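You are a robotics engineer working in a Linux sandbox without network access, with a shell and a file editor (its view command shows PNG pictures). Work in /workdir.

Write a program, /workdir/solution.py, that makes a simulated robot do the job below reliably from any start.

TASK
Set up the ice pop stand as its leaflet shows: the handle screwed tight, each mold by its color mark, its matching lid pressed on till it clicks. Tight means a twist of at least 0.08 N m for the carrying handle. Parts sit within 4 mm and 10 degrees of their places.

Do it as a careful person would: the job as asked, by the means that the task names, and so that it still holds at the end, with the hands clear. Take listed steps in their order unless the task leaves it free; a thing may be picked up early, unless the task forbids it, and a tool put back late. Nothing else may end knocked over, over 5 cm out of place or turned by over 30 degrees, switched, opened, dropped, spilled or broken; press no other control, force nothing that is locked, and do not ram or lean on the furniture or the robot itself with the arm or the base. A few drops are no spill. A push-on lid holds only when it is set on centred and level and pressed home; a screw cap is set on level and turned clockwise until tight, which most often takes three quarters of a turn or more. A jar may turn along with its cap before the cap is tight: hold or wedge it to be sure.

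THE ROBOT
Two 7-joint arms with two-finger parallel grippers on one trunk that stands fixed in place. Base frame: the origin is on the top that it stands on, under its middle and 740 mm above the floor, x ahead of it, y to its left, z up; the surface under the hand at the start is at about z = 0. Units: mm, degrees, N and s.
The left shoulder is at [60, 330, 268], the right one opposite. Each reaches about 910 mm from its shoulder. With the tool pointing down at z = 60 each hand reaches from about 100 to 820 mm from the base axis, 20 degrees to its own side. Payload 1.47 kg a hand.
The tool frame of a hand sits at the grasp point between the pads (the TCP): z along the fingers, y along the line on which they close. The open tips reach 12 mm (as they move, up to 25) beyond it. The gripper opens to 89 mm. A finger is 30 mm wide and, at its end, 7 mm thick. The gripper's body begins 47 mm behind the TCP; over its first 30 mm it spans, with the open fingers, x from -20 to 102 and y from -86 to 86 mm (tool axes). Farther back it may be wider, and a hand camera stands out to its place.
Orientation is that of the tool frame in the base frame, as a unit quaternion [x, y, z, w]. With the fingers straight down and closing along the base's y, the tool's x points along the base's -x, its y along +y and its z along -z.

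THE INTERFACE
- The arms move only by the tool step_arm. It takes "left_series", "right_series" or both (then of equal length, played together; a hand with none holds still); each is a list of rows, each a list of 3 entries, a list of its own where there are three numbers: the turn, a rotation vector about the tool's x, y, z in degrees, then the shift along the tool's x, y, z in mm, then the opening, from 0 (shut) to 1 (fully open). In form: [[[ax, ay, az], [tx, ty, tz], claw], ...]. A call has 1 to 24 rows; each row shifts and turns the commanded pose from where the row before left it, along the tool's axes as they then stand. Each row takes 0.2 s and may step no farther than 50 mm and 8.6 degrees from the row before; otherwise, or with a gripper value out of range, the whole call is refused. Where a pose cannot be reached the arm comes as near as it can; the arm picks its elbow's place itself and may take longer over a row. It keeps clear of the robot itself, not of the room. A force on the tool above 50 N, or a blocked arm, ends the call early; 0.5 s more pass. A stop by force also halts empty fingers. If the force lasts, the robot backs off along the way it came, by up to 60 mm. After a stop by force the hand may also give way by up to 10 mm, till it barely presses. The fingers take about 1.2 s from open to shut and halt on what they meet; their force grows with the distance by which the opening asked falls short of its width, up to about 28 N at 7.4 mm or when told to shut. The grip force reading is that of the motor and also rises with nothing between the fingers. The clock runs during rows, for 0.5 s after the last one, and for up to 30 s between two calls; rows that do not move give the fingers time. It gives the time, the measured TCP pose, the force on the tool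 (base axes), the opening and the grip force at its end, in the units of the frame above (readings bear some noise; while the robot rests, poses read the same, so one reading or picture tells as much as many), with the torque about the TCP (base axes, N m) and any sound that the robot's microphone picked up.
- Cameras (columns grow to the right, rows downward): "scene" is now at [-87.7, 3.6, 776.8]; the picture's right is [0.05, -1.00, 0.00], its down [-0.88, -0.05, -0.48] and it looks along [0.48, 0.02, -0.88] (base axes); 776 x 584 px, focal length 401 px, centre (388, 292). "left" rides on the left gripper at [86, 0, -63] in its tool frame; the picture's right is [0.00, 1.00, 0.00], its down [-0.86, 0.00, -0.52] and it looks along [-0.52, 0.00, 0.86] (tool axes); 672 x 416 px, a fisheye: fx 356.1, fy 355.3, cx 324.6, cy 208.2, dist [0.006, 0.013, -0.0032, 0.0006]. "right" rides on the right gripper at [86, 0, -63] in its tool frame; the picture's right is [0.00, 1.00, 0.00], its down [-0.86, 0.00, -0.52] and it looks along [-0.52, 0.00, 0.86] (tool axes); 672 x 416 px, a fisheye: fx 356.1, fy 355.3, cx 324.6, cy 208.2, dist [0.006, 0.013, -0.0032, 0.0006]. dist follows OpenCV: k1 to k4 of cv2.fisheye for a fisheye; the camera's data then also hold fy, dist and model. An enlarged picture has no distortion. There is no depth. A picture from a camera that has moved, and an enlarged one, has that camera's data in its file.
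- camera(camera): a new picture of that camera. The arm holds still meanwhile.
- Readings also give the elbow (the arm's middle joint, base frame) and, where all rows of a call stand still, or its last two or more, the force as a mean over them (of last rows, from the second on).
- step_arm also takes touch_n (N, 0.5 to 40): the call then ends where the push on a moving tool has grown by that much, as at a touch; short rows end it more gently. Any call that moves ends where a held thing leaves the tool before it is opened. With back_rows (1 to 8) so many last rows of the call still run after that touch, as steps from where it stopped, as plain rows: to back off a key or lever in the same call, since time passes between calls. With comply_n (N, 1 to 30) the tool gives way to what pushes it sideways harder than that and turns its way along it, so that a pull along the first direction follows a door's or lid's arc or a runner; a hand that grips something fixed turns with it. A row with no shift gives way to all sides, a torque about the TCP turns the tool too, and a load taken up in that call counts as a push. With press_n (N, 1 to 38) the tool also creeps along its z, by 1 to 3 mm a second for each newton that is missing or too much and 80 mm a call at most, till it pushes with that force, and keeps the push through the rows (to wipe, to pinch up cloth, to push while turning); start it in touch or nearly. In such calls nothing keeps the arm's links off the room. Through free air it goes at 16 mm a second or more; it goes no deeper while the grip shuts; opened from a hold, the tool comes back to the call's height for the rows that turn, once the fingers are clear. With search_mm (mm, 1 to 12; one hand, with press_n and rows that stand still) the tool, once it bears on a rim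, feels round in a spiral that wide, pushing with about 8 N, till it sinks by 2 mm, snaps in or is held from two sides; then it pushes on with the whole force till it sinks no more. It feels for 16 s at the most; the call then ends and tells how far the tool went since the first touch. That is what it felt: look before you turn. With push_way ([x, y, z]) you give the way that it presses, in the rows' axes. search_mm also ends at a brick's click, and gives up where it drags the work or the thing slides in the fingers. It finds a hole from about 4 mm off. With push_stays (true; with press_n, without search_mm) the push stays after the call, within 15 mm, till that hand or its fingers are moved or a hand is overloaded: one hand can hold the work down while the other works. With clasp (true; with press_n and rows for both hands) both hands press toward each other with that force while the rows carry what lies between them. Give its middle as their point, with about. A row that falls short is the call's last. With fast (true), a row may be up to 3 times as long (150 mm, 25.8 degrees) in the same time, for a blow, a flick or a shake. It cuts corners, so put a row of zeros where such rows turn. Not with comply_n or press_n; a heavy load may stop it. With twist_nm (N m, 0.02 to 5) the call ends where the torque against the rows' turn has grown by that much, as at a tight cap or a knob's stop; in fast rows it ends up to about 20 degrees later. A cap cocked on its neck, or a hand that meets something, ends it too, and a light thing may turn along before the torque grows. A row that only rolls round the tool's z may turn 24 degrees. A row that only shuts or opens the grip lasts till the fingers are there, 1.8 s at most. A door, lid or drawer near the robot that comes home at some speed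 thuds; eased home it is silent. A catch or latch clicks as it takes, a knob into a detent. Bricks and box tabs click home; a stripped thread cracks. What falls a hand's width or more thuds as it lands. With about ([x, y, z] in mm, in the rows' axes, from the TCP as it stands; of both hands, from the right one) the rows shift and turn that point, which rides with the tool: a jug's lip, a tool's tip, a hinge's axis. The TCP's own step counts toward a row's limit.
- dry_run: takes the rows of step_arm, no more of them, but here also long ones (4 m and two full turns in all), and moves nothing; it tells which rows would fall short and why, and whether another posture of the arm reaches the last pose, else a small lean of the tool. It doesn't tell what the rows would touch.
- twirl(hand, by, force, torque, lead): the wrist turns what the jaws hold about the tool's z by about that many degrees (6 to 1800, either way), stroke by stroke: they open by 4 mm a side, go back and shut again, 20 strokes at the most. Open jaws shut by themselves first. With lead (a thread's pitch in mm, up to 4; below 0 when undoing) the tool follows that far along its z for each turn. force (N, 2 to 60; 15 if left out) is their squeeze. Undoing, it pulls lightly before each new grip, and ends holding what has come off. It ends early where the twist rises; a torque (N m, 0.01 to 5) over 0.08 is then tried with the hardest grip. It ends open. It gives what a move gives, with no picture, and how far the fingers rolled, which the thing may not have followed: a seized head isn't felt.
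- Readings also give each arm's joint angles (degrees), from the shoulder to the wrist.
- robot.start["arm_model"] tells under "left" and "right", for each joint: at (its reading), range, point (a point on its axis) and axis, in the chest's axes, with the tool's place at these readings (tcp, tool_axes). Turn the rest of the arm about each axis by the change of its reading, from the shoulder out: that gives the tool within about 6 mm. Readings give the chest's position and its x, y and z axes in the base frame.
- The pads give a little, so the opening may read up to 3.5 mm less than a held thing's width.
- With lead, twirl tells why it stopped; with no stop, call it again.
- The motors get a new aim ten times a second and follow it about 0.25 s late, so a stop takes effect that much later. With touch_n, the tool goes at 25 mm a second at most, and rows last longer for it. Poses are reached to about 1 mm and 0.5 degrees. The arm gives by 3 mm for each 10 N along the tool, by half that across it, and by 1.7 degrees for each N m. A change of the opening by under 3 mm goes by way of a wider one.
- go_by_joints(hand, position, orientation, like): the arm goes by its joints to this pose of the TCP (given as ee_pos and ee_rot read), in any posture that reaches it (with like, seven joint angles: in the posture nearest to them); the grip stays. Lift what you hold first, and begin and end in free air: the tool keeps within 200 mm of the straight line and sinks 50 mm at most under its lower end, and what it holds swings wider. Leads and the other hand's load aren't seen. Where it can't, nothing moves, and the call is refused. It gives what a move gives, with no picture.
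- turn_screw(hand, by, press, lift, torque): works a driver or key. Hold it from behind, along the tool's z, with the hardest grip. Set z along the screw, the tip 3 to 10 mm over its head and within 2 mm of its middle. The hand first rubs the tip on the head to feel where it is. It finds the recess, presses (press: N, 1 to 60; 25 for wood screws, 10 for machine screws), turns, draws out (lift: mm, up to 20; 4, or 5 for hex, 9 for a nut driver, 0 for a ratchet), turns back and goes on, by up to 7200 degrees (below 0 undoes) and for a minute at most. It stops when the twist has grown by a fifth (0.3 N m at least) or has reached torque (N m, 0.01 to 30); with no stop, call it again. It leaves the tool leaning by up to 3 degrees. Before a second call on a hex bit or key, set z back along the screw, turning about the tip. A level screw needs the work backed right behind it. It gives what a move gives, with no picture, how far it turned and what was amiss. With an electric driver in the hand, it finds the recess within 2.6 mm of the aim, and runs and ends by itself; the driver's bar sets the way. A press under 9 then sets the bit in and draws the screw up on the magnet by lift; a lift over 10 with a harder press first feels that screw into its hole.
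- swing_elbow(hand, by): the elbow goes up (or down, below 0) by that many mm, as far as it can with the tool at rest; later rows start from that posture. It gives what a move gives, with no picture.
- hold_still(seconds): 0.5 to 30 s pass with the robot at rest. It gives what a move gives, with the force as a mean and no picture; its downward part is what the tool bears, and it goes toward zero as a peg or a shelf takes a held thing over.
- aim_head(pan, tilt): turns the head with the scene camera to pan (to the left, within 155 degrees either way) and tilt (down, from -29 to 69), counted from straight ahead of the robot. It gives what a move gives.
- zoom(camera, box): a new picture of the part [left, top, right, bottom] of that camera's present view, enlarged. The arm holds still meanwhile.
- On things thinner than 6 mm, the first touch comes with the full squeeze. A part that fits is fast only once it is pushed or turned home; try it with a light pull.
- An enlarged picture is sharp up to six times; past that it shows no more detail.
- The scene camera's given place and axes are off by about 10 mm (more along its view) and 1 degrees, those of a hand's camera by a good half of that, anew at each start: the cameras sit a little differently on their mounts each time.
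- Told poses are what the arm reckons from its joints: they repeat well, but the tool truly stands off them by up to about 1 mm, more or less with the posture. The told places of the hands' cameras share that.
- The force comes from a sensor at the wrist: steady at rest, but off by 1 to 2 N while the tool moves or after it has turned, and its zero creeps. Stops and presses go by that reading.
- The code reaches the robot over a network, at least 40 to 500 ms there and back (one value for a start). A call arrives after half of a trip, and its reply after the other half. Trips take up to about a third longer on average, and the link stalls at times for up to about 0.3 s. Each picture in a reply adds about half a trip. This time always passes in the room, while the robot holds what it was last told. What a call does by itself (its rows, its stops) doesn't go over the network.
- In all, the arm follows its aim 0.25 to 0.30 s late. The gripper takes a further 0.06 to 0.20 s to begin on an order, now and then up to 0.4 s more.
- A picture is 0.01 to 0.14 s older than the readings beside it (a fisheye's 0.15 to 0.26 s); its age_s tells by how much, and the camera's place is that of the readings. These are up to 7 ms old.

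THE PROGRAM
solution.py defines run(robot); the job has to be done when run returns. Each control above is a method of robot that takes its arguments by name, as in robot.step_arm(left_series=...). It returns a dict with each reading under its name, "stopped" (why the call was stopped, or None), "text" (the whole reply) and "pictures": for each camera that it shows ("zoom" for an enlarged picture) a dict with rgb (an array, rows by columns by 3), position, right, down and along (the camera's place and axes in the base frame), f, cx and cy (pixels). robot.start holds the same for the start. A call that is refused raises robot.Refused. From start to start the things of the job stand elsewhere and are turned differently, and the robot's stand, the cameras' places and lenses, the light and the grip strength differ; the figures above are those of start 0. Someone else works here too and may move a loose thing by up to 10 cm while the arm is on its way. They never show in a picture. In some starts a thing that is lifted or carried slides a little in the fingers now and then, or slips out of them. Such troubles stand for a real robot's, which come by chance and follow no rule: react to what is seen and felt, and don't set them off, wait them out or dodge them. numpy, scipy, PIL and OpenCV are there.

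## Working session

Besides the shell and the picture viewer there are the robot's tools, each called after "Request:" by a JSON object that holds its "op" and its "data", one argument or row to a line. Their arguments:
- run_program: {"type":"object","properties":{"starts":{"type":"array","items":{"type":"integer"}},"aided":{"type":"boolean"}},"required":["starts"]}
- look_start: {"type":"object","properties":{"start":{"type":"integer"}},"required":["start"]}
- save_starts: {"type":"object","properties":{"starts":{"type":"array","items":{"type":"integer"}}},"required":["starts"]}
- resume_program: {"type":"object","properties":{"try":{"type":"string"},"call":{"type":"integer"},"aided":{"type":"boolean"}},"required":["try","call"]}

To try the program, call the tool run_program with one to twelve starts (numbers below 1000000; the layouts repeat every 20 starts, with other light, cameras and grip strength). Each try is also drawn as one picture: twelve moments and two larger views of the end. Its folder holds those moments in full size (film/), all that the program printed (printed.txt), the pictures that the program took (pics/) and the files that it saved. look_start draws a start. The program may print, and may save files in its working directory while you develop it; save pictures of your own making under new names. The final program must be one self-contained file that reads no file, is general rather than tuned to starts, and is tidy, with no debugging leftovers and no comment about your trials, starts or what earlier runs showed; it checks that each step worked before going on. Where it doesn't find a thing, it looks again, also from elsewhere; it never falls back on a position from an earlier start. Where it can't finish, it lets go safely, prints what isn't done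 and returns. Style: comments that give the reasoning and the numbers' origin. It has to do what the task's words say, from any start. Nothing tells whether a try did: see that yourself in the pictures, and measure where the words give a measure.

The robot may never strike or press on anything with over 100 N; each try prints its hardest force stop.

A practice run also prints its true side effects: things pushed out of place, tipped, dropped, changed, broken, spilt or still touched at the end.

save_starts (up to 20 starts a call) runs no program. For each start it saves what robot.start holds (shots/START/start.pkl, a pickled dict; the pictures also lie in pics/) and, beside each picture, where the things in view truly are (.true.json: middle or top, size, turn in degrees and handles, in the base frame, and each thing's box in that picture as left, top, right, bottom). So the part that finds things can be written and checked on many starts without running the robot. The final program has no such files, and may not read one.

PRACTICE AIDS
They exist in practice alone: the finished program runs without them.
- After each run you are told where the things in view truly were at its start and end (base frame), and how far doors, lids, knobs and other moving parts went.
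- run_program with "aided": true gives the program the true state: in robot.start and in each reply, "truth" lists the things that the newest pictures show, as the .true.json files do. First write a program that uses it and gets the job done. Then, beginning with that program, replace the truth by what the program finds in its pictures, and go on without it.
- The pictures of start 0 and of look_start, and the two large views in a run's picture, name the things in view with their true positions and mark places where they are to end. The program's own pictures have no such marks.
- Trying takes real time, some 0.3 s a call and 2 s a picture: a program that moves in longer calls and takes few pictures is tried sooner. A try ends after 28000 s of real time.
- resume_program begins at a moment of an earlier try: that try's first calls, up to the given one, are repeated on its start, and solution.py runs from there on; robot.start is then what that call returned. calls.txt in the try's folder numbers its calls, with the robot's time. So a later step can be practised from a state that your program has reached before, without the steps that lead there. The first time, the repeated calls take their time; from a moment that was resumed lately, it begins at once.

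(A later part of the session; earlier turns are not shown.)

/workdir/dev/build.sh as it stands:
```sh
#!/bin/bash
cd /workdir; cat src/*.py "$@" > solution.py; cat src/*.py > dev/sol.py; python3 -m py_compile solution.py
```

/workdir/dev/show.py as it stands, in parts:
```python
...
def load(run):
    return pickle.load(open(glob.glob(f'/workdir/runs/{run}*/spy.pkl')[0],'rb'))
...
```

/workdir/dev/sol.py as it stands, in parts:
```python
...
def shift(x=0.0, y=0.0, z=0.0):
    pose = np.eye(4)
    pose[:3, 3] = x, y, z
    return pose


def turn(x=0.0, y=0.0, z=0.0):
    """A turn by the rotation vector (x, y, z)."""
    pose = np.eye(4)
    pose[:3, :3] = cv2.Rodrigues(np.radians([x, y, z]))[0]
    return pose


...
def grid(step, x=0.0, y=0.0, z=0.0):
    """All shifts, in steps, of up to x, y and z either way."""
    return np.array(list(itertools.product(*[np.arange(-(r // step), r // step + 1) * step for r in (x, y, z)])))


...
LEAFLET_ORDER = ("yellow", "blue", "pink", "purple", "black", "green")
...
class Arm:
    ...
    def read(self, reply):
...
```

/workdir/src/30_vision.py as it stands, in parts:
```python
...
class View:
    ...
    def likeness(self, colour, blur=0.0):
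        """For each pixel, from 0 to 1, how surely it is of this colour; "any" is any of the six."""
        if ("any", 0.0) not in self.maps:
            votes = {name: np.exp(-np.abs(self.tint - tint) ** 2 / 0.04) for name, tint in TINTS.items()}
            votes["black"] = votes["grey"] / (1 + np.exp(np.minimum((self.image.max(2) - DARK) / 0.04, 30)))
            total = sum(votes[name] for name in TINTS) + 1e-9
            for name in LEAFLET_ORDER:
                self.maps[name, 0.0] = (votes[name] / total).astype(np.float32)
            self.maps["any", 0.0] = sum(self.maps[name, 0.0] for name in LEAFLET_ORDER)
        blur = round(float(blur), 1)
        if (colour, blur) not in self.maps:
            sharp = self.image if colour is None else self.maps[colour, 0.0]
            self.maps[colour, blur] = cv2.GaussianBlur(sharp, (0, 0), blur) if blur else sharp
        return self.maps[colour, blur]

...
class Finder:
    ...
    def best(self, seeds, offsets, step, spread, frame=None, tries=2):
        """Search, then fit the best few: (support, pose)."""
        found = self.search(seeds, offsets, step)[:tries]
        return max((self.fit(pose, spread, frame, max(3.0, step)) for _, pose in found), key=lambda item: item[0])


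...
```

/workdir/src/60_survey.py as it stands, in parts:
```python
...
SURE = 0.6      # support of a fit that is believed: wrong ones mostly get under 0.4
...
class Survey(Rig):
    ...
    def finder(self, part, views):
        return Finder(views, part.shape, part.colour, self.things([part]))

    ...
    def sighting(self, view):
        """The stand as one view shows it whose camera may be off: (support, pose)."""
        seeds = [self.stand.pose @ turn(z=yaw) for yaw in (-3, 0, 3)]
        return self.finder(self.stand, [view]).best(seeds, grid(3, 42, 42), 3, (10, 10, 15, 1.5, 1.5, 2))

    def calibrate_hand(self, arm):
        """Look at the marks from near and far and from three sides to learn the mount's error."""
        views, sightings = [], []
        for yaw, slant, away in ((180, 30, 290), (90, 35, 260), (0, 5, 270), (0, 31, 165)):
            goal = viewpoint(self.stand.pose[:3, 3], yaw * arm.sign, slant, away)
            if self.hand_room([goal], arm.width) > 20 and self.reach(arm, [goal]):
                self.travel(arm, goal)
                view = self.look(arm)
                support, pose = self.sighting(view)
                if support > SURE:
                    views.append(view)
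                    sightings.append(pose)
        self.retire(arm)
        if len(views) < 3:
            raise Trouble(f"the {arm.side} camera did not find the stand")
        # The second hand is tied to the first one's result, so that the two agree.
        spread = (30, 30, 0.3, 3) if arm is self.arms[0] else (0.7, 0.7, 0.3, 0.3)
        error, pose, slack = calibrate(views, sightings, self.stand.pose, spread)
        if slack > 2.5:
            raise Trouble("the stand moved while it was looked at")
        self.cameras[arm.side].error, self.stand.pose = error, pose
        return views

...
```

View /workdir/pics/a.png

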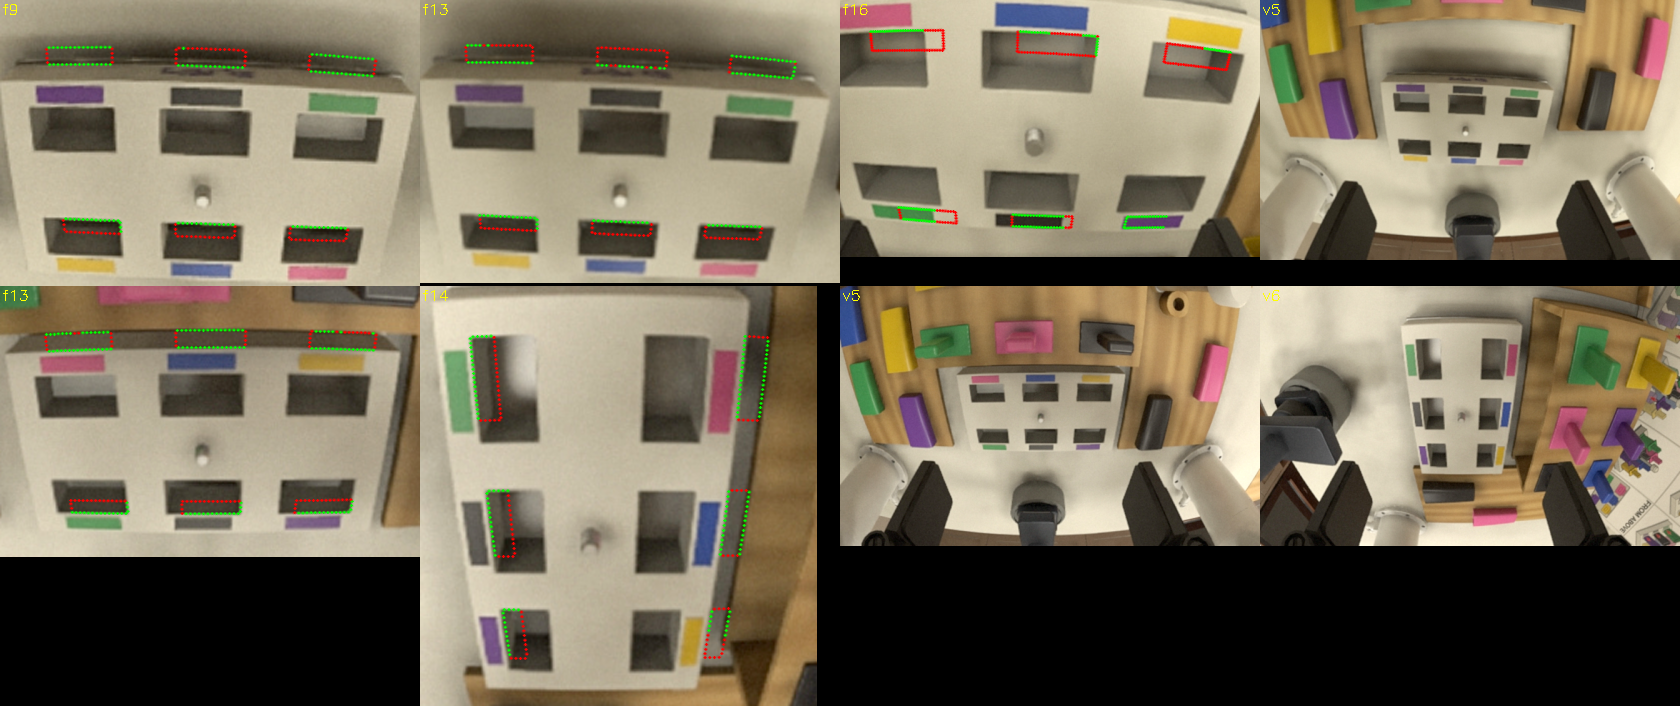

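```bash
cd /workdir; python3 - <<'E'
p='src/30_vision.py'; s=open(p).read()
s=s.replace('''"""For each pixel, from 0 to 1, how surely it is of this colour; "any" is any of the six."""''','''"""For each pixel, from 0 to 1, how surely it is of this colour. "any" is any of the six
        but black, which slots and shadows look like too."""''')
s=s.replace('sum(self.maps[name, 0.0] for name in LEAFLET_ORDER)','sum(self.maps[name, 0.0] for name in LEAFLET_ORDER if name != "black")')
open(p,'w').write(s)
p='src/60_survey.py'; s=open(p).read()
s=s.replace('''        seeds = [self.stand.pose @ turn(z=yaw) for yaw in (-3, 0, 3)]
        return self.finder(self.stand, [view]).best(seeds, grid(3, 42, 42), 3, (10, 10, 15, 1.5, 1.5, 2))''','''        seeds = [self.stand.pose @ shift(z=up) @ turn(z=yaw) for yaw in (-2, 0, 2) for up in range(-24, 25, 8)]
        return self.finder(self.stand, [view]).best(seeds, grid(3, 42, 42), 3, (10, 10, 15, 1.5, 1.5, 2), tries=3)''')
s=s.replace('''                if support > SURE:
                    views.append(view)''','''                if support > 0.75:
                    views.append(view)''')
open(p,'w').write(s)
E
bash dev/build.sh; cd dev; cat > t14.py <<'E'
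from show import *
for run,ks in (('016_start21',(9,10,11,12,13,14,15,16)),('016_start45',(9,10,11,12,13,14,15,16,17)),('014',(8,9,10,11,12,13,14,15,16))):
    D=load(run); out=[]
    for k in ks:
        f,F=finder(D,k); base=f['args'][0][1]
        s,p=F.best([base@shift(z=up)@turn(z=yaw) for yaw in(-2,0,2) for up in range(-24,25,8)],grid(3,42,42),3,(10,10,15,1.5,1.5,2),tries=3); out.append(round(float(s),2))
    print(run,out)
E
python3 t14.py; cd ..; sed -n '/pick yellow mold/,/hand_over/p' runs/016_start34/printed.txt | grep -v "(s1)" | cut -c1-150; grep "mold yellow" runs/016_start34/printed.txt | head -8;  sed -n '/t674\] press_lid/,/t732/p' runs/016_start34/printed.txt | grep -v "(s1)" | cut -c1-150
```

```text
016_start21 [0.94, 1.0, 1.0, 1.0, 0.97, 1.0, 1.0, 1.0]
016_start45 [0.9, 1.0, 0.98, 1.0, 1.0, 1.0, 0.99, 1.0, 0.99]
014 [0.85, 1.0, 0.84, 0.99, 0.97, 1.0, 0.99, 1.0, 0.97]
[60 t231] pick yellow mold
   fit46 mold yellow v20(l1) s1.00 [362.6 190.9  22.7] h1 err[ 0.1 -0.4  0.7] tilt 89/89 0.1s
   fit47 mold yellow v21(l1) s0.14 [359.9 187.4  23. ] h3 err[-49.7  -6.5   0.9] tilt 89/89 0.1s
   fit48 mold yellow v21(l1) s0.19 [372.8 188.4  22.7] h3 err[-36.7  -5.3   0.7] tilt 89/89 0.1s
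Trouble: the yellow mold is no longer there.
[67 t248] look_round
[69 t251] pick yellow mold
   fit69 mold yellow v23(l1) s0.23 [383.7 191.3  22.8] h2 err[-25.8  -3.1   0.8] tilt 89/89 0.2s
   fit70 mold yellow v23(l1) s0.25 [389.2 190.5  22.8] h3 err[-20.4  -3.    0.7] tilt 89/89 0.1s
Trouble: the yellow mold is no longer there.
[72 t258] look_round
[74 t261] pick yellow mold
   fit91 mold yellow v25(l1) s0.43 [396.3 191.5  23.4] h4 err[-13.3  -1.8   1.3] tilt 89/89 0.2s
   fit92 mold yellow v25(l1) s0.77 [406.4 192.2  23.4] h4 err[-3.2 -1.2  1.3] tilt 89/89 0.2s
Trouble: the yellow mold is not quite where it was.
[77 t267] look_round
[79 t271] pick yellow mold
   fit111 mold yellow v27(l1) s1.00 [410.5 192.7  22.8] h4 err[ 0.9 -0.6  0.8] tilt 89/89 0.2s
   fit112 mold yellow v28(l1) s0.97 [410.2 192.7  22.9] h4 err[ 0.6 -0.7  0.8] tilt 89/89 0.2s
[87 t288] hand_over left
   fit25 mold yellow v9(s9) s0.89 [362.  190.2  22.3] h1 err[-0.5 -1.2  0.3] tilt 89/89 0.7s
   fit46 mold yellow v20(l1) s1.00 [362.6 190.9  22.7] h1 err[ 0.1 -0.4  0.7] tilt 89/89 0.1s
   fit47 mold yellow v21(l1) s0.14 [359.9 187.4  23. ] h3 err[-49.7  -6.5   0.9] tilt 89/89 0.1s
   fit48 mold yellow v21(l1) s0.19 [372.8 188.4  22.7] h3 err[-36.7  -5.3   0.7] tilt 89/89 0.1s
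   fit51 mold yellow v22(s1) s0.37 [364.8 190.2  22.7] h3 err[-44.7  -3.9   0.7] tilt 89/89 0.0s
   fit52 mold yellow v22(s1) s0.45 [375.9 189.3  22.7] h4 err[-33.7  -3.7   0.7] tilt 89/89 0.1s
   fit69 mold yellow v23(l1) s0.23 [383.7 191.3  22.8] h2 err[-25.8  -3.1   0.8] tilt 89/89 0.2s
   fit70 mold yellow v23(l1) s0.25 [389.2 190.5  22.8] h3 err[-20.4  -3.    0.7] tilt 89/89 0.1s
[252 t674] press_lid left 
   fit164 stand any v71(l1) s0.96 [234.2   3.3  37.2] h-56 err[ 0.2  0.3 -0.3] tilt 0/0 0.1s
   fit165 lid yellow v71(l1) s0.87 [201.8 -67.9 208.6] h124 err[-0.2  1.  -0.4] tilt 0/0 0.1s
   fit166 mold yellow v71(l1) s0.89 [196.6 -59.9  92.6] h-57 err[ 1.5 -0.8  0.1] tilt 0/0 0.0s
   fit167 stand any v72(l1) s0.98 [234.1   3.2  37.2] h-56 err[ 0.1  0.2 -0.3] tilt 0/0 0.1s
   fit168 lid yellow v72(l1) s0.79 [201.1 -66.2 162.9] h123 err[-1.   0.8 -1.1] tilt 0/0 0.1s
   fit169 mold yellow v72(l1) s0.88 [196.5 -60.   92.6] h-57 err[ 1.5 -0.9  0.1] tilt 0/0 0.0s
   [256 t681] step_arm left [201.5 -67.9 191. ] F[0.2 0.2 1. ] w21.8 stopped in row 4 (left hand): TOUCH 
Trouble: something is in the way of the left hand.
[257 t683] look_round
[261 t696] press_lid left 
   fit179 stand any v74(l1) s0.98 [234.3   3.6  37.1] h-56 err[ 0.3  0.6 -0.4] tilt 0/0 0.1s
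   fit180 lid yellow v74(l1) s0.87 [198.8 -65.9 212.4] h123 err[-0.1  1.  -0.6] tilt 1/0 0.1s
   fit181 mold yellow v74(l1) s0.88 [196.5 -59.9  92.5] h-57 err[ 1.5 -0.8  0. ] tilt 0/0 0.0s
   fit182 stand any v75(l1) s0.95 [234.1   3.2  37.1] h-56 err[ 0.1  0.2 -0.4] tilt 0/0 0.1s
   fit183 lid yellow v75(l1) s0.83 [200.9 -66.  161.3] h123 err[-1.1  1.  -0.7] tilt 0/0 0.1s
   fit184 mold yellow v75(l1) s0.92 [196.3 -60.1  92.5] h-57 err[ 1.3 -1.   0. ] tilt 0/0 0.0s
   [265 t703] step_arm left [201.4 -68.5 191. ] F[-0.2 -0.5  1.7] w21.8 stopped in row 5 (left hand): TOUCH 
Trouble: something is in the way of the left hand.
[266 t705] look_round
[269 t717] press_lid left 
   fit194 stand any v77(l1) s0.93 [234.    3.5  36.9] h-56 err[-0.   0.5 -0.6] tilt 0/0 0.1s
   fit195 lid yellow v77(l1) s0.90 [199.3 -67.2 211.6] h124 err[-0.7  0.8 -0.4] tilt 1/0 0.1s
   fit196 mold yellow v77(l1) s0.86 [196.3 -59.2  92.4] h-57 err[ 1.3 -0.2 -0.1] tilt 0/0 0.0s
   fit197 stand any v78(l1) s1.00 [234.    3.4  36.9] h-56 err[-0.   0.4 -0.6] tilt 0/0 0.1s
   fit198 lid yellow v78(l1) s0.83 [199.8 -64.9 162.8] h123 err[-1.1  1.2 -1.2] tilt 0/0 0.1s
   fit199 mold yellow v78(l1) s0.86 [196.3 -60.   92.4] h-57 err[ 1.3 -1.  -0.1] tilt 0/0 0.0s
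   [274 t728] step_arm left [197.8 -61.8 129.4] F[-0.3  0.2  1.3] w21.8 stopped in row 10 (left hand): TOUCH heard: snap
   fit200 lid yellow v79(l1) s0.86 [196.9 -59.8  91.5] h-57 err[-0.2  1.4 -0.5] tilt 1/0 0.1s
[277 t732] pick blue lid
```

```bash
cd /workdir; sed -n '/t1006\] press_lid/,/t1127/p' runs/016_start34/printed.txt | grep -v "(s1)" | grep -v "stand any" | cut -c1-170; echo ======; sed -n '/t462\] pick purple/,/t500/p' runs/016_start45/printed.txt | grep -v "(s1)" | cut -c1-170;  echo ======; sed -n '/t1008\] pick purple lid/,/pick green lid/p' runs/016_start45/printed.txt | grep -v "(s1)" | grep -v "stand any" | cut -c1-170 | head -70
```

```text
[397 t1006] press_lid right 
   fit300 lid black v114(r1) s0.71 [213.9  33.1 207.7] h124 err[ 1.  -2.  -1.3] tilt 1/1 0.1s
   fit301 lid black v114(r1) s0.71 [214.5  32.2 207.1] h124 err[ 1.5 -2.8 -1.9] tilt 0/1 0.3s
   fit302 mold black v114(r1) s0.88 [217.8  29.5  91.9] h-56 err[-0.1 -0.8 -0.6] tilt 0/0 0.0s
   fit304 lid black v115(r1) s0.59 [215.1  35.1 161.9] h123 err[ 1.1 -2.9 -1.1] tilt 0/0 0.1s
   fit305 lid black v115(r1) s0.68 [215.2  34.9 162. ] h123 err[ 1.3 -3.2 -1. ] tilt 1/0 0.3s
   fit306 mold black v115(r1) s0.88 [217.7  29.7  91.9] h-57 err[-0.2 -0.6 -0.6] tilt 0/0 0.0s
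   [401 t1013] step_arm right [212.2  38.7 188.9] F[-0.4 -0.1  1.6] w21.8 stopped in row 5 (right hand): TOUCH 
Trouble: something is in the way of the right hand.
[402 t1016] look_round
[406 t1028] press_lid right 
   fit313 lid black v117(r1) s0.70 [213.7  37.1 209.3] h124 err[ 1.6 -2.8 -0.7] tilt 1/1 0.1s
   fit314 lid black v117(r1) s0.77 [214.6  35.6 208.1] h123 err[ 2.4 -4.1 -1.9] tilt 3/1 0.3s
   fit315 mold black v117(r1) s0.88 [218.   29.2  91.8] h-57 err[-0.  -1.1 -0.7] tilt 0/0 0.0s
   fit317 lid black v118(r1) s0.61 [213.7  36.6 162.4] h123 err[ 1.8 -2.6 -1.6] tilt 1/2 0.1s
   fit318 lid black v118(r1) s0.66 [213.8  36.6 163.1] h123 err[ 2.1 -3.1 -0.9] tilt 5/2 0.3s
   fit319 mold black v118(r1) s0.88 [218.1  29.2  91.9] h-57 err[ 0.  -1.2 -0.6] tilt 1/0 0.0s
   [410 t1035] step_arm right [214.2  37.6 188.7] F[-1.4  0.1  2.8] w21.8 stopped in row 6 (right hand): TOUCH 
Trouble: something is in the way of the right hand.
[411 t1038] look_round
[414 t1048] press_lid right 
   fit326 lid black v120(r1) s0.67 [215.3  37.3 207.9] h123 err[ 2.1 -2.5 -1.1] tilt 2/2 0.1s
   fit327 lid black v120(r1) s0.66 [215.3  37.3 208. ] h123 err[ 2.2 -2.6 -1. ] tilt 1/2 0.3s
   fit328 mold black v120(r1) s0.79 [218.1  28.9  91.8] h-57 err[ 0.1 -1.6 -0.7] tilt 1/0 0.0s
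   fit330 lid black v121(r1) s0.60 [213.8  34.3 161.2] h123 err[ 1.7 -2.8 -1.8] tilt 1/1 0.1s
   fit331 lid black v121(r1) s0.66 [214.2  33.7 162.4] h123 err[ 2.7 -4.2 -0.5] tilt 7/1 0.3s
   fit332 mold black v121(r1) s0.83 [217.6  28.9  91.8] h-57 err[-0.4 -1.5 -0.7] tilt 1/0 0.0s
Trouble: the black lid has slid in the right hand.
[418 t1056] look_round
[420 t1061] put_back right
   [422 t1068] step_arm right [407.6 -70.6 175.3] F[-0.6  0.3 -0.3] w21.8 stopped in row 8 (right hand): TOUCH 
[424 t1071] look_round
[426 t1074] hunt black lid
[427 t1074] locate black lid 
   fit351 lid black v127(r3) s0.16 [402.1 -50.3  92.2] h-43 err[-6.7 28.2 18.6] tilt 73/0 0.9s
   fit352 lid black v127(r3) s0.93 [410.4 -70.7  80. ] h2 err[ 0.3 -0.7  0. ] tilt 0/0 2.4s
[433 t1093] pick black lid
   fit353 lid black v128(r1) s0.84 [410.8 -70.3  79.7] h2 err[ 0.8 -0.3 -0.3] tilt 0/0 0.3s
   fit354 lid black v129(r1) s0.99 [411.6 -70.2  79. ] h2 err[ 1.5 -0.3 -1. ] tilt 0/0 0.3s
[442 t1127] press_lid right 
======
[231 t462] pick purple mold
   fit199 mold purple v67(l1) s1.00 [143.2 184.1  21.7] h1 err[-0.3  0.6 -0.3] tilt 89/89 0.2s
   fit200 mold purple v68(l1) s1.00 [143.3 184.1  22.4] h1 err[-0.2  0.5  0.4] tilt 89/89 0.2s
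   [237 t475] step_arm left [204.1 184.8  59.8] F[0.  0.2 0.1] w56.4  left hand out of reach, approached as far as the arm can: row 7 (row 7: the arm would meet the robot
Trouble: the fingers did not get round the purple mold.
[238 t476] look_round
[242 t485] pick purple mold
   fit213 mold purple v70(l1) s0.82 [143.6 183.5  23. ] h0 err[ 0.1 -0.2  0.9] tilt 89/89 0.2s
   fit214 mold purple v71(l1) s0.82 [143.6 183.5  22.5] h0 err[ 0.1 -0.2  0.5] tilt 89/89 0.2s
[250 t500] hand_over left
======
[507 t1008] pick purple lid
   fit532 lid purple v148(l1) s0.99 [377.8   5.8  78.6] h1 err[ 0.9 -1.3 -1.4] tilt 1/0 0.2s
   fit533 lid purple v149(l1) s1.00 [377.2   7.1  78.6] h0 err[ 0.3  0.1 -1.4] tilt 1/0 0.2s
[516 t1023] press_lid left 
   fit535 lid purple v150(l1) s0.96 [164.2 -73.9 209.1] h1 err[ 0.2  0.  -0.9] tilt 0/0 0.1s
   fit536 mold purple v150(l1) s0.96 [169.8 -72.   92.1] h1 err[-1.  -0.2 -0.4] tilt 0/0 0.0s
   fit538 lid purple v151(l1) s0.81 [164.8 -71.8 161. ] h2 err[ 3.3  0.2 -2. ] tilt 3/0 0.1s
   fit539 mold purple v151(l1) s0.95 [169.9 -72.   92.1] h1 err[-0.8 -0.2 -0.4] tilt 0/0 0.0s
   [521 t1032] step_arm left [167.3 -72.8 135.1] F[-1.7 -0.5  2. ] w22.1 stopped in row 8 (left hand): TOUCH 
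   [522 t1033] step_arm left [167.1 -73.  134.9] F[-2.3  0.2  3.2] w22.1 stopped in row 5 (left hand): TOUCH 
   [523 t1035] step_arm left [167.5 -73.2 135. ] F[-3.   0.   3.4] w22.1 stopped in row 6 (left hand): TOUCH 
Trouble: the purple lid did not click.
[524 t1037] look_round
[527 t1046] press_lid left 
   fit548 lid purple v153(l1) s0.99 [161.  -72.6 209.3] h0 err[ 0.9  0.4 -1.6] tilt 7/7 0.1s
   fit549 mold purple v153(l1) s0.98 [169.3 -72.1  92. ] h0 err[-0.3 -0.4 -0.5] tilt 1/0 0.0s
   fit551 lid purple v154(l1) s0.82 [164.4 -71.6 160.9] h0 err[ 2.7  0.4 -2.1] tilt 2/0 0.1s
   fit552 mold purple v154(l1) s0.99 [168.7 -72.4  92. ] h0 err[-0.9 -0.7 -0.5] tilt 1/0 0.0s
   [531 t1051] step_arm left [156.8 -73.4 188.7] F[ 0.1  0.3 -0.2] w22.1 stopped in row 5 (left hand): TOUCH 
Trouble: something is in the way of the left hand.
[532 t1053] look_round
[535 t1063] press_lid left 
   fit561 lid purple v156(l1) s0.93 [164.2 -74.6 207.3] h-0 err[ 2.   0.4 -2.7] tilt 2/1 0.1s
   fit562 mold purple v156(l1) s0.95 [169.3 -72.8  92. ] h0 err[-0.3 -1.2 -0.5] tilt 1/0 0.0s
   fit564 lid purple v157(l1) s0.81 [163.4 -72.3 161.1] h0 err[ 2.7  0.6 -2.9] tilt 2/1 0.1s
   fit565 mold purple v157(l1) s0.97 [169.4 -72.8  92. ] h0 err[-0.3 -1.2 -0.5] tilt 1/0 0.0s
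   [539 t1068] step_arm left [156.9 -72.5 188.8] F[-0.5  0.3  1.2] w22.1 stopped in row 5 (left hand): TOUCH 
Trouble: something is in the way of the left hand.
[540 t1070] look_round
[542 t1074] put_back left
   [544 t1083] step_arm left [371.7   7.6 119.3] F[ 0.   0.2 -0.3] w22.1 stopped in row 19 (left hand): TOUCH 
[546 t1086] look_round
[548 t1090] pick purple lid
   fit581 lid purple v160(l1) s0.94 [374.7   6.8  81. ] h0 err[-0.2 -0.2  1. ] tilt 1/0 0.2s
   fit582 lid purple v161(l1) s0.96 [374.6   7.6  80.2] h0 err[-0.3  0.6  0.2] tilt 1/0 0.2s
[557 t1109] press_lid left 
   fit584 lid purple v162(l1) s0.95 [167.6 -74.8 206.2] h-0 err[ 0.6  0.1 -0.8] tilt 1/1 0.1s
   fit585 mold purple v162(l1) s0.96 [169.5 -72.8  91.9] h0 err[-0.1 -0.2 -0.6] tilt 1/0 0.0s
   fit587 lid purple v163(l1) s0.86 [163.2 -73.5 160.7] h0 err[ 1.5  0.5 -1.3] tilt 2/1 0.1s
   fit588 mold purple v163(l1) s0.92 [169.2 -72.6  91.9] h1 err[-0.4  0.  -0.5] tilt 1/0 0.0s
   [561 t1113] step_arm left [158.8 -73.  191.2] F[-0.3 -0.3  0.8] w22.1 stopped in row 5 (left hand): TOUCH 
Trouble: something is in the way of the left hand.
[562 t1115] look_round
[566 t1125] press_lid left 
   fit597 lid purple v165(l1) s0.93 [165.1 -75.6 212.7] h0 err[ 1.   0.2 -1.3] tilt 2/1 0.1s
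   fit598 mold purple v165(l1) s0.94 [170.7 -72.8  92. ] h0 err[ 1.1 -0.2 -0.5] tilt 1/0 0.0s
   fit600 lid purple v166(l1) s0.88 [164.3 -72.  160.5] h1 err[ 1.5  0.  -1.5] tilt 1/1 0.1s
   fit601 mold purple v166(l1) s0.94 [168.6 -72.6  91.9] h1 err[-0.9  0.1 -0.6] tilt 1/0 0.0s
   [571 t1134] step_arm left [165.3 -73.  134.9] F[0.  0.1 1.5] w22.1 stopped in row 8 (left hand): TOUCH 
   [572 t1136] step_arm left [165.1 -73.3 134.9] F[-0.6  0.2  2.3] w22.1 stopped in row 5 (left hand): TOUCH 
   [573 t1138] step_arm left [164.8 -74.3 135.1] F[-0.6  0.2  2.6] w22.1 stopped in row 6 (left hand): TOUCH 
Trouble: the purple lid did not click.
[574 t1140] look_round
[577 t1149] press_lid left 
   fit610 lid purple v168(l1) s0.91 [167.2 -76.1 212.1] h1 err[ 1.1  0.8 -0.9] tilt 1/1 0.1s
   fit611 mold purple v168(l1) s0.91 [171.2 -73.7  91.9] h0 err[-0.4  0.  -0.6] tilt 1/0 0.0s
   fit613 lid purple v169(l1) s0.86 [166.6 -73.  159.8] h1 err[ 3.1  0.  -2.1] tilt 3/1 0.1s
   fit614 mold purple v169(l1) s0.97 [170.5 -74.1  91.9] h1 err[-1.1 -0.3 -0.6] tilt 1/0 0.0s
   [582 t1158] step_arm left [166.9 -75.3 137. ] F[-1.5 -0.2  0.8] w22.1 stopped in row 8 (left hand): TOUCH 
   [583 t1160] step_arm left [167.  -75.1 136.9] F[-0.7 -0.3  2. ] w22.1 stopped in row 4 (left hand): TOUCH 
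   [584 t1161] step_arm left [167.1 -75.4 136.8] F[-1.8  0.   3.1] w22.1 stopped in row 6 (left hand): TOUCH 
Trouble: the purple lid did not click.
[585 t1163] put_back left
   [587 t1169] step_arm left [370.8   6.8 178.7] F[-0.1  0.   0.4] w22.1 stopped in row 9 (left hand): TOUCH 
[589 t1172] pick green lid
```

```bash
cd /workdir && wc -l src/*.py && cat src/10_geometry.py src/20_shapes.py
```

```text
  144 src/10_geometry.py
   83 src/20_shapes.py
  300 src/30_vision.py
  145 src/40_arm.py
  192 src/50_rig.py
  321 src/60_survey.py
  169 src/70_plan.py
  301 src/80_job.py
 1655 total
import functools
import itertools
import re

import cv2
import numpy as np
from scipy.optimize import least_squares, linear_sum_assignment
from scipy.spatial.transform import Rotation

# ---------------------------------------------------------------------------
# Poses: 4 x 4 matrices; mm and degrees throughout
# ---------------------------------------------------------------------------


def shift(x=0.0, y=0.0, z=0.0):
    pose = np.eye(4)
    pose[:3, 3] = x, y, z
    return pose


def turn(x=0.0, y=0.0, z=0.0):
    """A turn by the rotation vector (x, y, z)."""
    pose = np.eye(4)
    pose[:3, :3] = cv2.Rodrigues(np.radians([x, y, z]))[0]
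    return pose


def inverse(pose):
    return np.linalg.inv(pose)


def carry(pose, points):
    """Points given in a pose's own frame, in the frame that the pose is given in."""
    return np.asarray(points, float) @ pose[:3, :3].T + pose[:3, 3]


def rotation_vector(matrix):
    return Rotation.from_matrix(matrix[:3, :3]).as_rotvec(degrees=True)


def nudge(pose, change, pivot=None):
    """The pose shifted by change[:3] and turned by change[3:] about a pivot, in the outer axes."""
    pivot = pose[:3, 3] if pivot is None else pivot
    return shift(*(pivot + change[:3])) @ turn(*change[3:]) @ shift(*-pivot) @ pose


def heading(pose):
    """How far a pose is turned about the vertical, read off its y axis."""
    return np.degrees(np.arctan2(-pose[0, 1], pose[1, 1]))


def angle_between(a, b):
    return np.degrees(np.arctan2(np.linalg.norm(np.cross(a, b)), np.dot(a, b)))


def distance(a, b):
    return np.linalg.norm(a[:3, 3] - b[:3, 3])


def misturn(a, b):
    return np.degrees(np.arccos(np.clip((np.sum(a[:3, :3] * b[:3, :3]) - 1) / 2, -1, 1)))


def pointing_down(yaw=0.0, lean=0.0):
    """The tool from above. At yaw 0 its camera is on the -x side; it leans toward the camera."""
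    return turn(z=yaw) @ turn(y=180.0 - lean)


def glide(start, goal, shares, extra_roll=0.0):
    """Poses at these shares of the way: z swings the short way while the tool rolls about it."""
    swing = np.cross(start[:3, 2], goal[:3, 2])
    swing *= angle_between(start[:3, 2], goal[:3, 2]) / (np.linalg.norm(swing) + 1e-12)
    roll = heading(inverse(turn(*swing) @ start) @ goal) + extra_roll
    poses = np.array([turn(*(s * swing)) @ start @ turn(z=s * roll) for s in shares])
    poses[:, :3, 3] = start[:3, 3] + np.outer(shares, goal[:3, 3] - start[:3, 3])
    return poses


def stepped(start, corners, stride, twist=8.0):
    """Poses from the start through the corners, at most stride mm and twist degrees apart."""
    poses = []
    for corner in corners:
        size = max(distance(start, corner) / stride, misturn(start, corner) / twist)
        count = max(1, int(np.ceil(size)))
        poses.extend(glide(start, corner, np.arange(1, count + 1) / count))
        start = corner
    return poses


def grid(step, x=0.0, y=0.0, z=0.0):
    """All shifts, in steps, of up to x, y and z either way."""
    return np.array(list(itertools.product(*[np.arange(-(r // step), r // step + 1) * step for r in (x, y, z)])))


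# A box is the matrix that takes the cube from -1 to 1 onto it, so pose @ box moves it.

def box(x, y, z):
    """The box between these limits."""
    limits = np.array([x, y, z], float)
    return shift(*limits.mean(1)) @ np.diag([*np.ptp(limits, axis=1) / 2, 1.0])


def beam(a, b, half_width):
    """A square beam from point a to point b that reaches on past both by most of its half width."""
    length = np.linalg.norm(b - a)
    lean = np.cross((0, 0, 1), b - a)
    lean *= angle_between((0, 0, 1), b - a) / (np.linalg.norm(lean) + 1e-12)
    across = -half_width, half_width
    return shift(*a) @ turn(*lean) @ box(across, across, (-0.8 * half_width, length + 0.8 * half_width))


def lowest(boxes):
    return (boxes[..., 2, 3] - np.abs(boxes[..., 2, :3]).sum(-1)).min()


def gap(some, others, enough=40.0):
    """The least room between two sets of boxes, by separating axes; below 0 where they overlap."""
    some, others = np.reshape(some, (-1, 4, 4)), np.reshape(others, (-1, 4, 4))
    apart = others[None, :, :3, 3] - some[:, None, :3, 3]
    extent = np.abs(some[:, None, :3, :3]).sum(3) + np.abs(others[None, :, :3, :3]).sum(3)
    i, j = np.nonzero((np.abs(apart) - extent).max(2) < enough)
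    if not len(i):
        return enough
    a, b = some[i, :3, :3].transpose(0, 2, 1), others[j, :3, :3].transpose(0, 2, 1)
    axes = np.concatenate([a, b, np.cross(a[:, :, None], b[:, None]).reshape(-1, 9, 3)], 1)
    length = np.linalg.norm(axes, axis=2)
    room = (np.abs(np.einsum("pak,pk->pa", axes, apart[i, j]))
            - np.abs(axes @ np.concatenate([a, b], 1).transpose(0, 2, 1)).sum(2))
    return min(enough, np.where(length > 1e-3, room / (length + 1e-9), -np.inf).max(1).min())


def blocked(eye, points, boxes):
    """Which points a box hides from the eye. A box that a point merely rests on does not count."""
    if not len(boxes) or not len(points):
        return np.zeros(len(points), bool)
    into = inverse(np.asarray(boxes))
    origin = (into[:, :3, :3] @ eye + into[:, :3, 3])[:, None]
    way = (points - eye) @ into[:, :3, :3].transpose(0, 2, 1) + 1e-12
    low, high = (-1 - origin) / way, (1 - origin) / way
    enter, leave = np.minimum(low, high).max(2), np.maximum(low, high).min(2)
    end = 1 - 4.0 / np.linalg.norm(points - eye, axis=1)
    return ((enter < leave) & (enter > 0) & (enter < end)).any(0)


# ---------------------------------------------------------------------------
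# The parts, measured in close-up pictures. Each has z up as it is fitted, y along its width
# and x across it.
# ---------------------------------------------------------------------------

LEAFLET_ORDER = ("yellow", "blue", "pink", "purple", "black", "green")

STAND_TOP = 37.0        # the stand's frame is in the middle of its top face
SLOT_DEPTH = 29.5
STUD_HEIGHT = 12.0
SEATS = [(row, column) for row in (1, -1) for column in (-1, 0, 1)]
SEAT_PITCH = 66.0
SLOT_ROW = 32.0
MARK_ROW = 50.5
MOLD_LENGTH = 85.0      # a mold's frame is in the middle of its rim
STICK_LENGTH = 62.0     # a lid's frame is under its plate
PLUG_LENGTH = 6.0
TAB_TOP = 44.0
HANDLE_LENGTH = 143.0   # the handle's frame is in the mouth of its socket
BOARD_TOP = 10.0
RACK_TOP = 80.0
RACK_PLACES = [(row * 34.0, column * 76.0) for row in (1, -1) for column in (-1, 0, 1)]


def piece(power, *levels):
    """Points of a convex piece through superellipses, each (z, size in x, size in y).

    The power is 2 for a round piece; the higher it is, the sharper are the corners.
    """
    angles = np.radians(np.arange(0, 360, 11.25))
    ring = np.stack([np.cos(angles), np.sin(angles)], 1).round(9)
    ring = np.sign(ring) * np.abs(ring) ** (2 / power)
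    return np.concatenate([np.c_[ring * (x / 2, y / 2), np.full(len(ring), z)] for z, x, y in levels])


# What the cameras look for: lists of convex pieces. Of the stand, these are its colour marks.
SHAPES = {
    "stand": [piece(200, (0, 9, 34)) + (row * MARK_ROW, column * SEAT_PITCH, 0) for row, column in SEATS],
    "mold": [piece(5, (0, 23.6, 45.6), (-83, 19.6, 37.6), (-MOLD_LENGTH, 16.5, 34.5))],
    "lid": [piece(30, (0, 28, 50), (1.3, 30, 52), (2.7, 30, 52), (4, 28, 50)),
            piece(8, (4, 10, 22), (42, 10, 22), (43.4, 8.8, 20.8), (TAB_TOP, 6, 18)),
            piece(200, (0, 17.5, 35), (-4, 17.5, 35), (-PLUG_LENGTH, 13.5, 31)),
            piece(200, (-PLUG_LENGTH, 3, 11), (-59, 3, 11), (-STICK_LENGTH, 1.5, 6))],
    "handle": [piece(2, (0, 16, 16), (13, 16, 16), (14, 14, 14)),
               piece(2, (14, 12, 12), (117, 12, 12)),
               piece(2, (117, 24, 24), (121, 32, 32), (138, 32, 32), (HANDLE_LENGTH, 24, 24))],
}
SLOTS = [piece(200, (0, 24, 44)) + (row * SLOT_ROW, column * SEAT_PITCH, 0) for row, column in SEATS]

# What the hands keep clear of: boxes. Four of them make an octagon round the handle's knob.
SOLIDS = {
    "stand": np.array([box((-60, 60), (-105, 105), (-STAND_TOP, 0))]),
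    "mold": np.array([box((-12, 12), (-23, 23), (-42, 0)), box((-11, 11), (-21, 21), (-MOLD_LENGTH, -42))]),
    "lid": np.array([box((-15, 15), (-26, 26), (0, 4)), box((-5, 5), (-11, 11), (4, TAB_TOP)),
                     box((-9, 9), (-18, 18), (-PLUG_LENGTH, 0)), box((-2, 2), (-6, 6), (-STICK_LENGTH, 0))]),
    "handle": np.array([box((-7, 7), (-7, 7), (0, 117))]
                       + [turn(z=a) @ box((-16, 16), (-6.7, 6.7), (117, HANDLE_LENGTH)) for a in range(0, 180, 45)]),
}
MIDDLES = {"stand": 0.0, "mold": -MOLD_LENGTH / 2, "lid": 4.0, "handle": 85.0}   # along z, as seen

CLUTTER = box((-200, 900), (-900, 900), (-40, 33))  # the table, and the boards with their rails
PILLAR = [box((-52, 52), (-52, 52), (0, 60)), box((-100, 78), (-30, 30), (55, 112)),
          box((-60, 28), (-22, 22), (100, 800))]    # foot, plate and pole under the robot's head
# In the frame of the rack's six places. The leaflet leans back from right behind the rack.
RACK = box((-65, 75), (-115, 115), (-RACK_TOP, 0))
LEAFLET = shift(75, 0, -RACK_TOP) @ turn(y=26) @ box((0, 100), (-280, 280), (0, 310))


class Part:
    """A part: where it is, and whether it is fitted."""

    def __init__(self, kind, colour):
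        self.kind, self.colour = kind, colour
        self.name = f"{colour} {kind}" if colour in LEAFLET_ORDER else kind
        self.shape, self.solid = SHAPES[kind], SOLIDS[kind]
        self.pose = None        # None while it is lost
        self.home = None        # where it was last picked up
        self.fitted = False

    def middle(self, pose=None):
        return carry(self.pose if pose is None else pose, (0, 0, MIDDLES[self.kind]))
```

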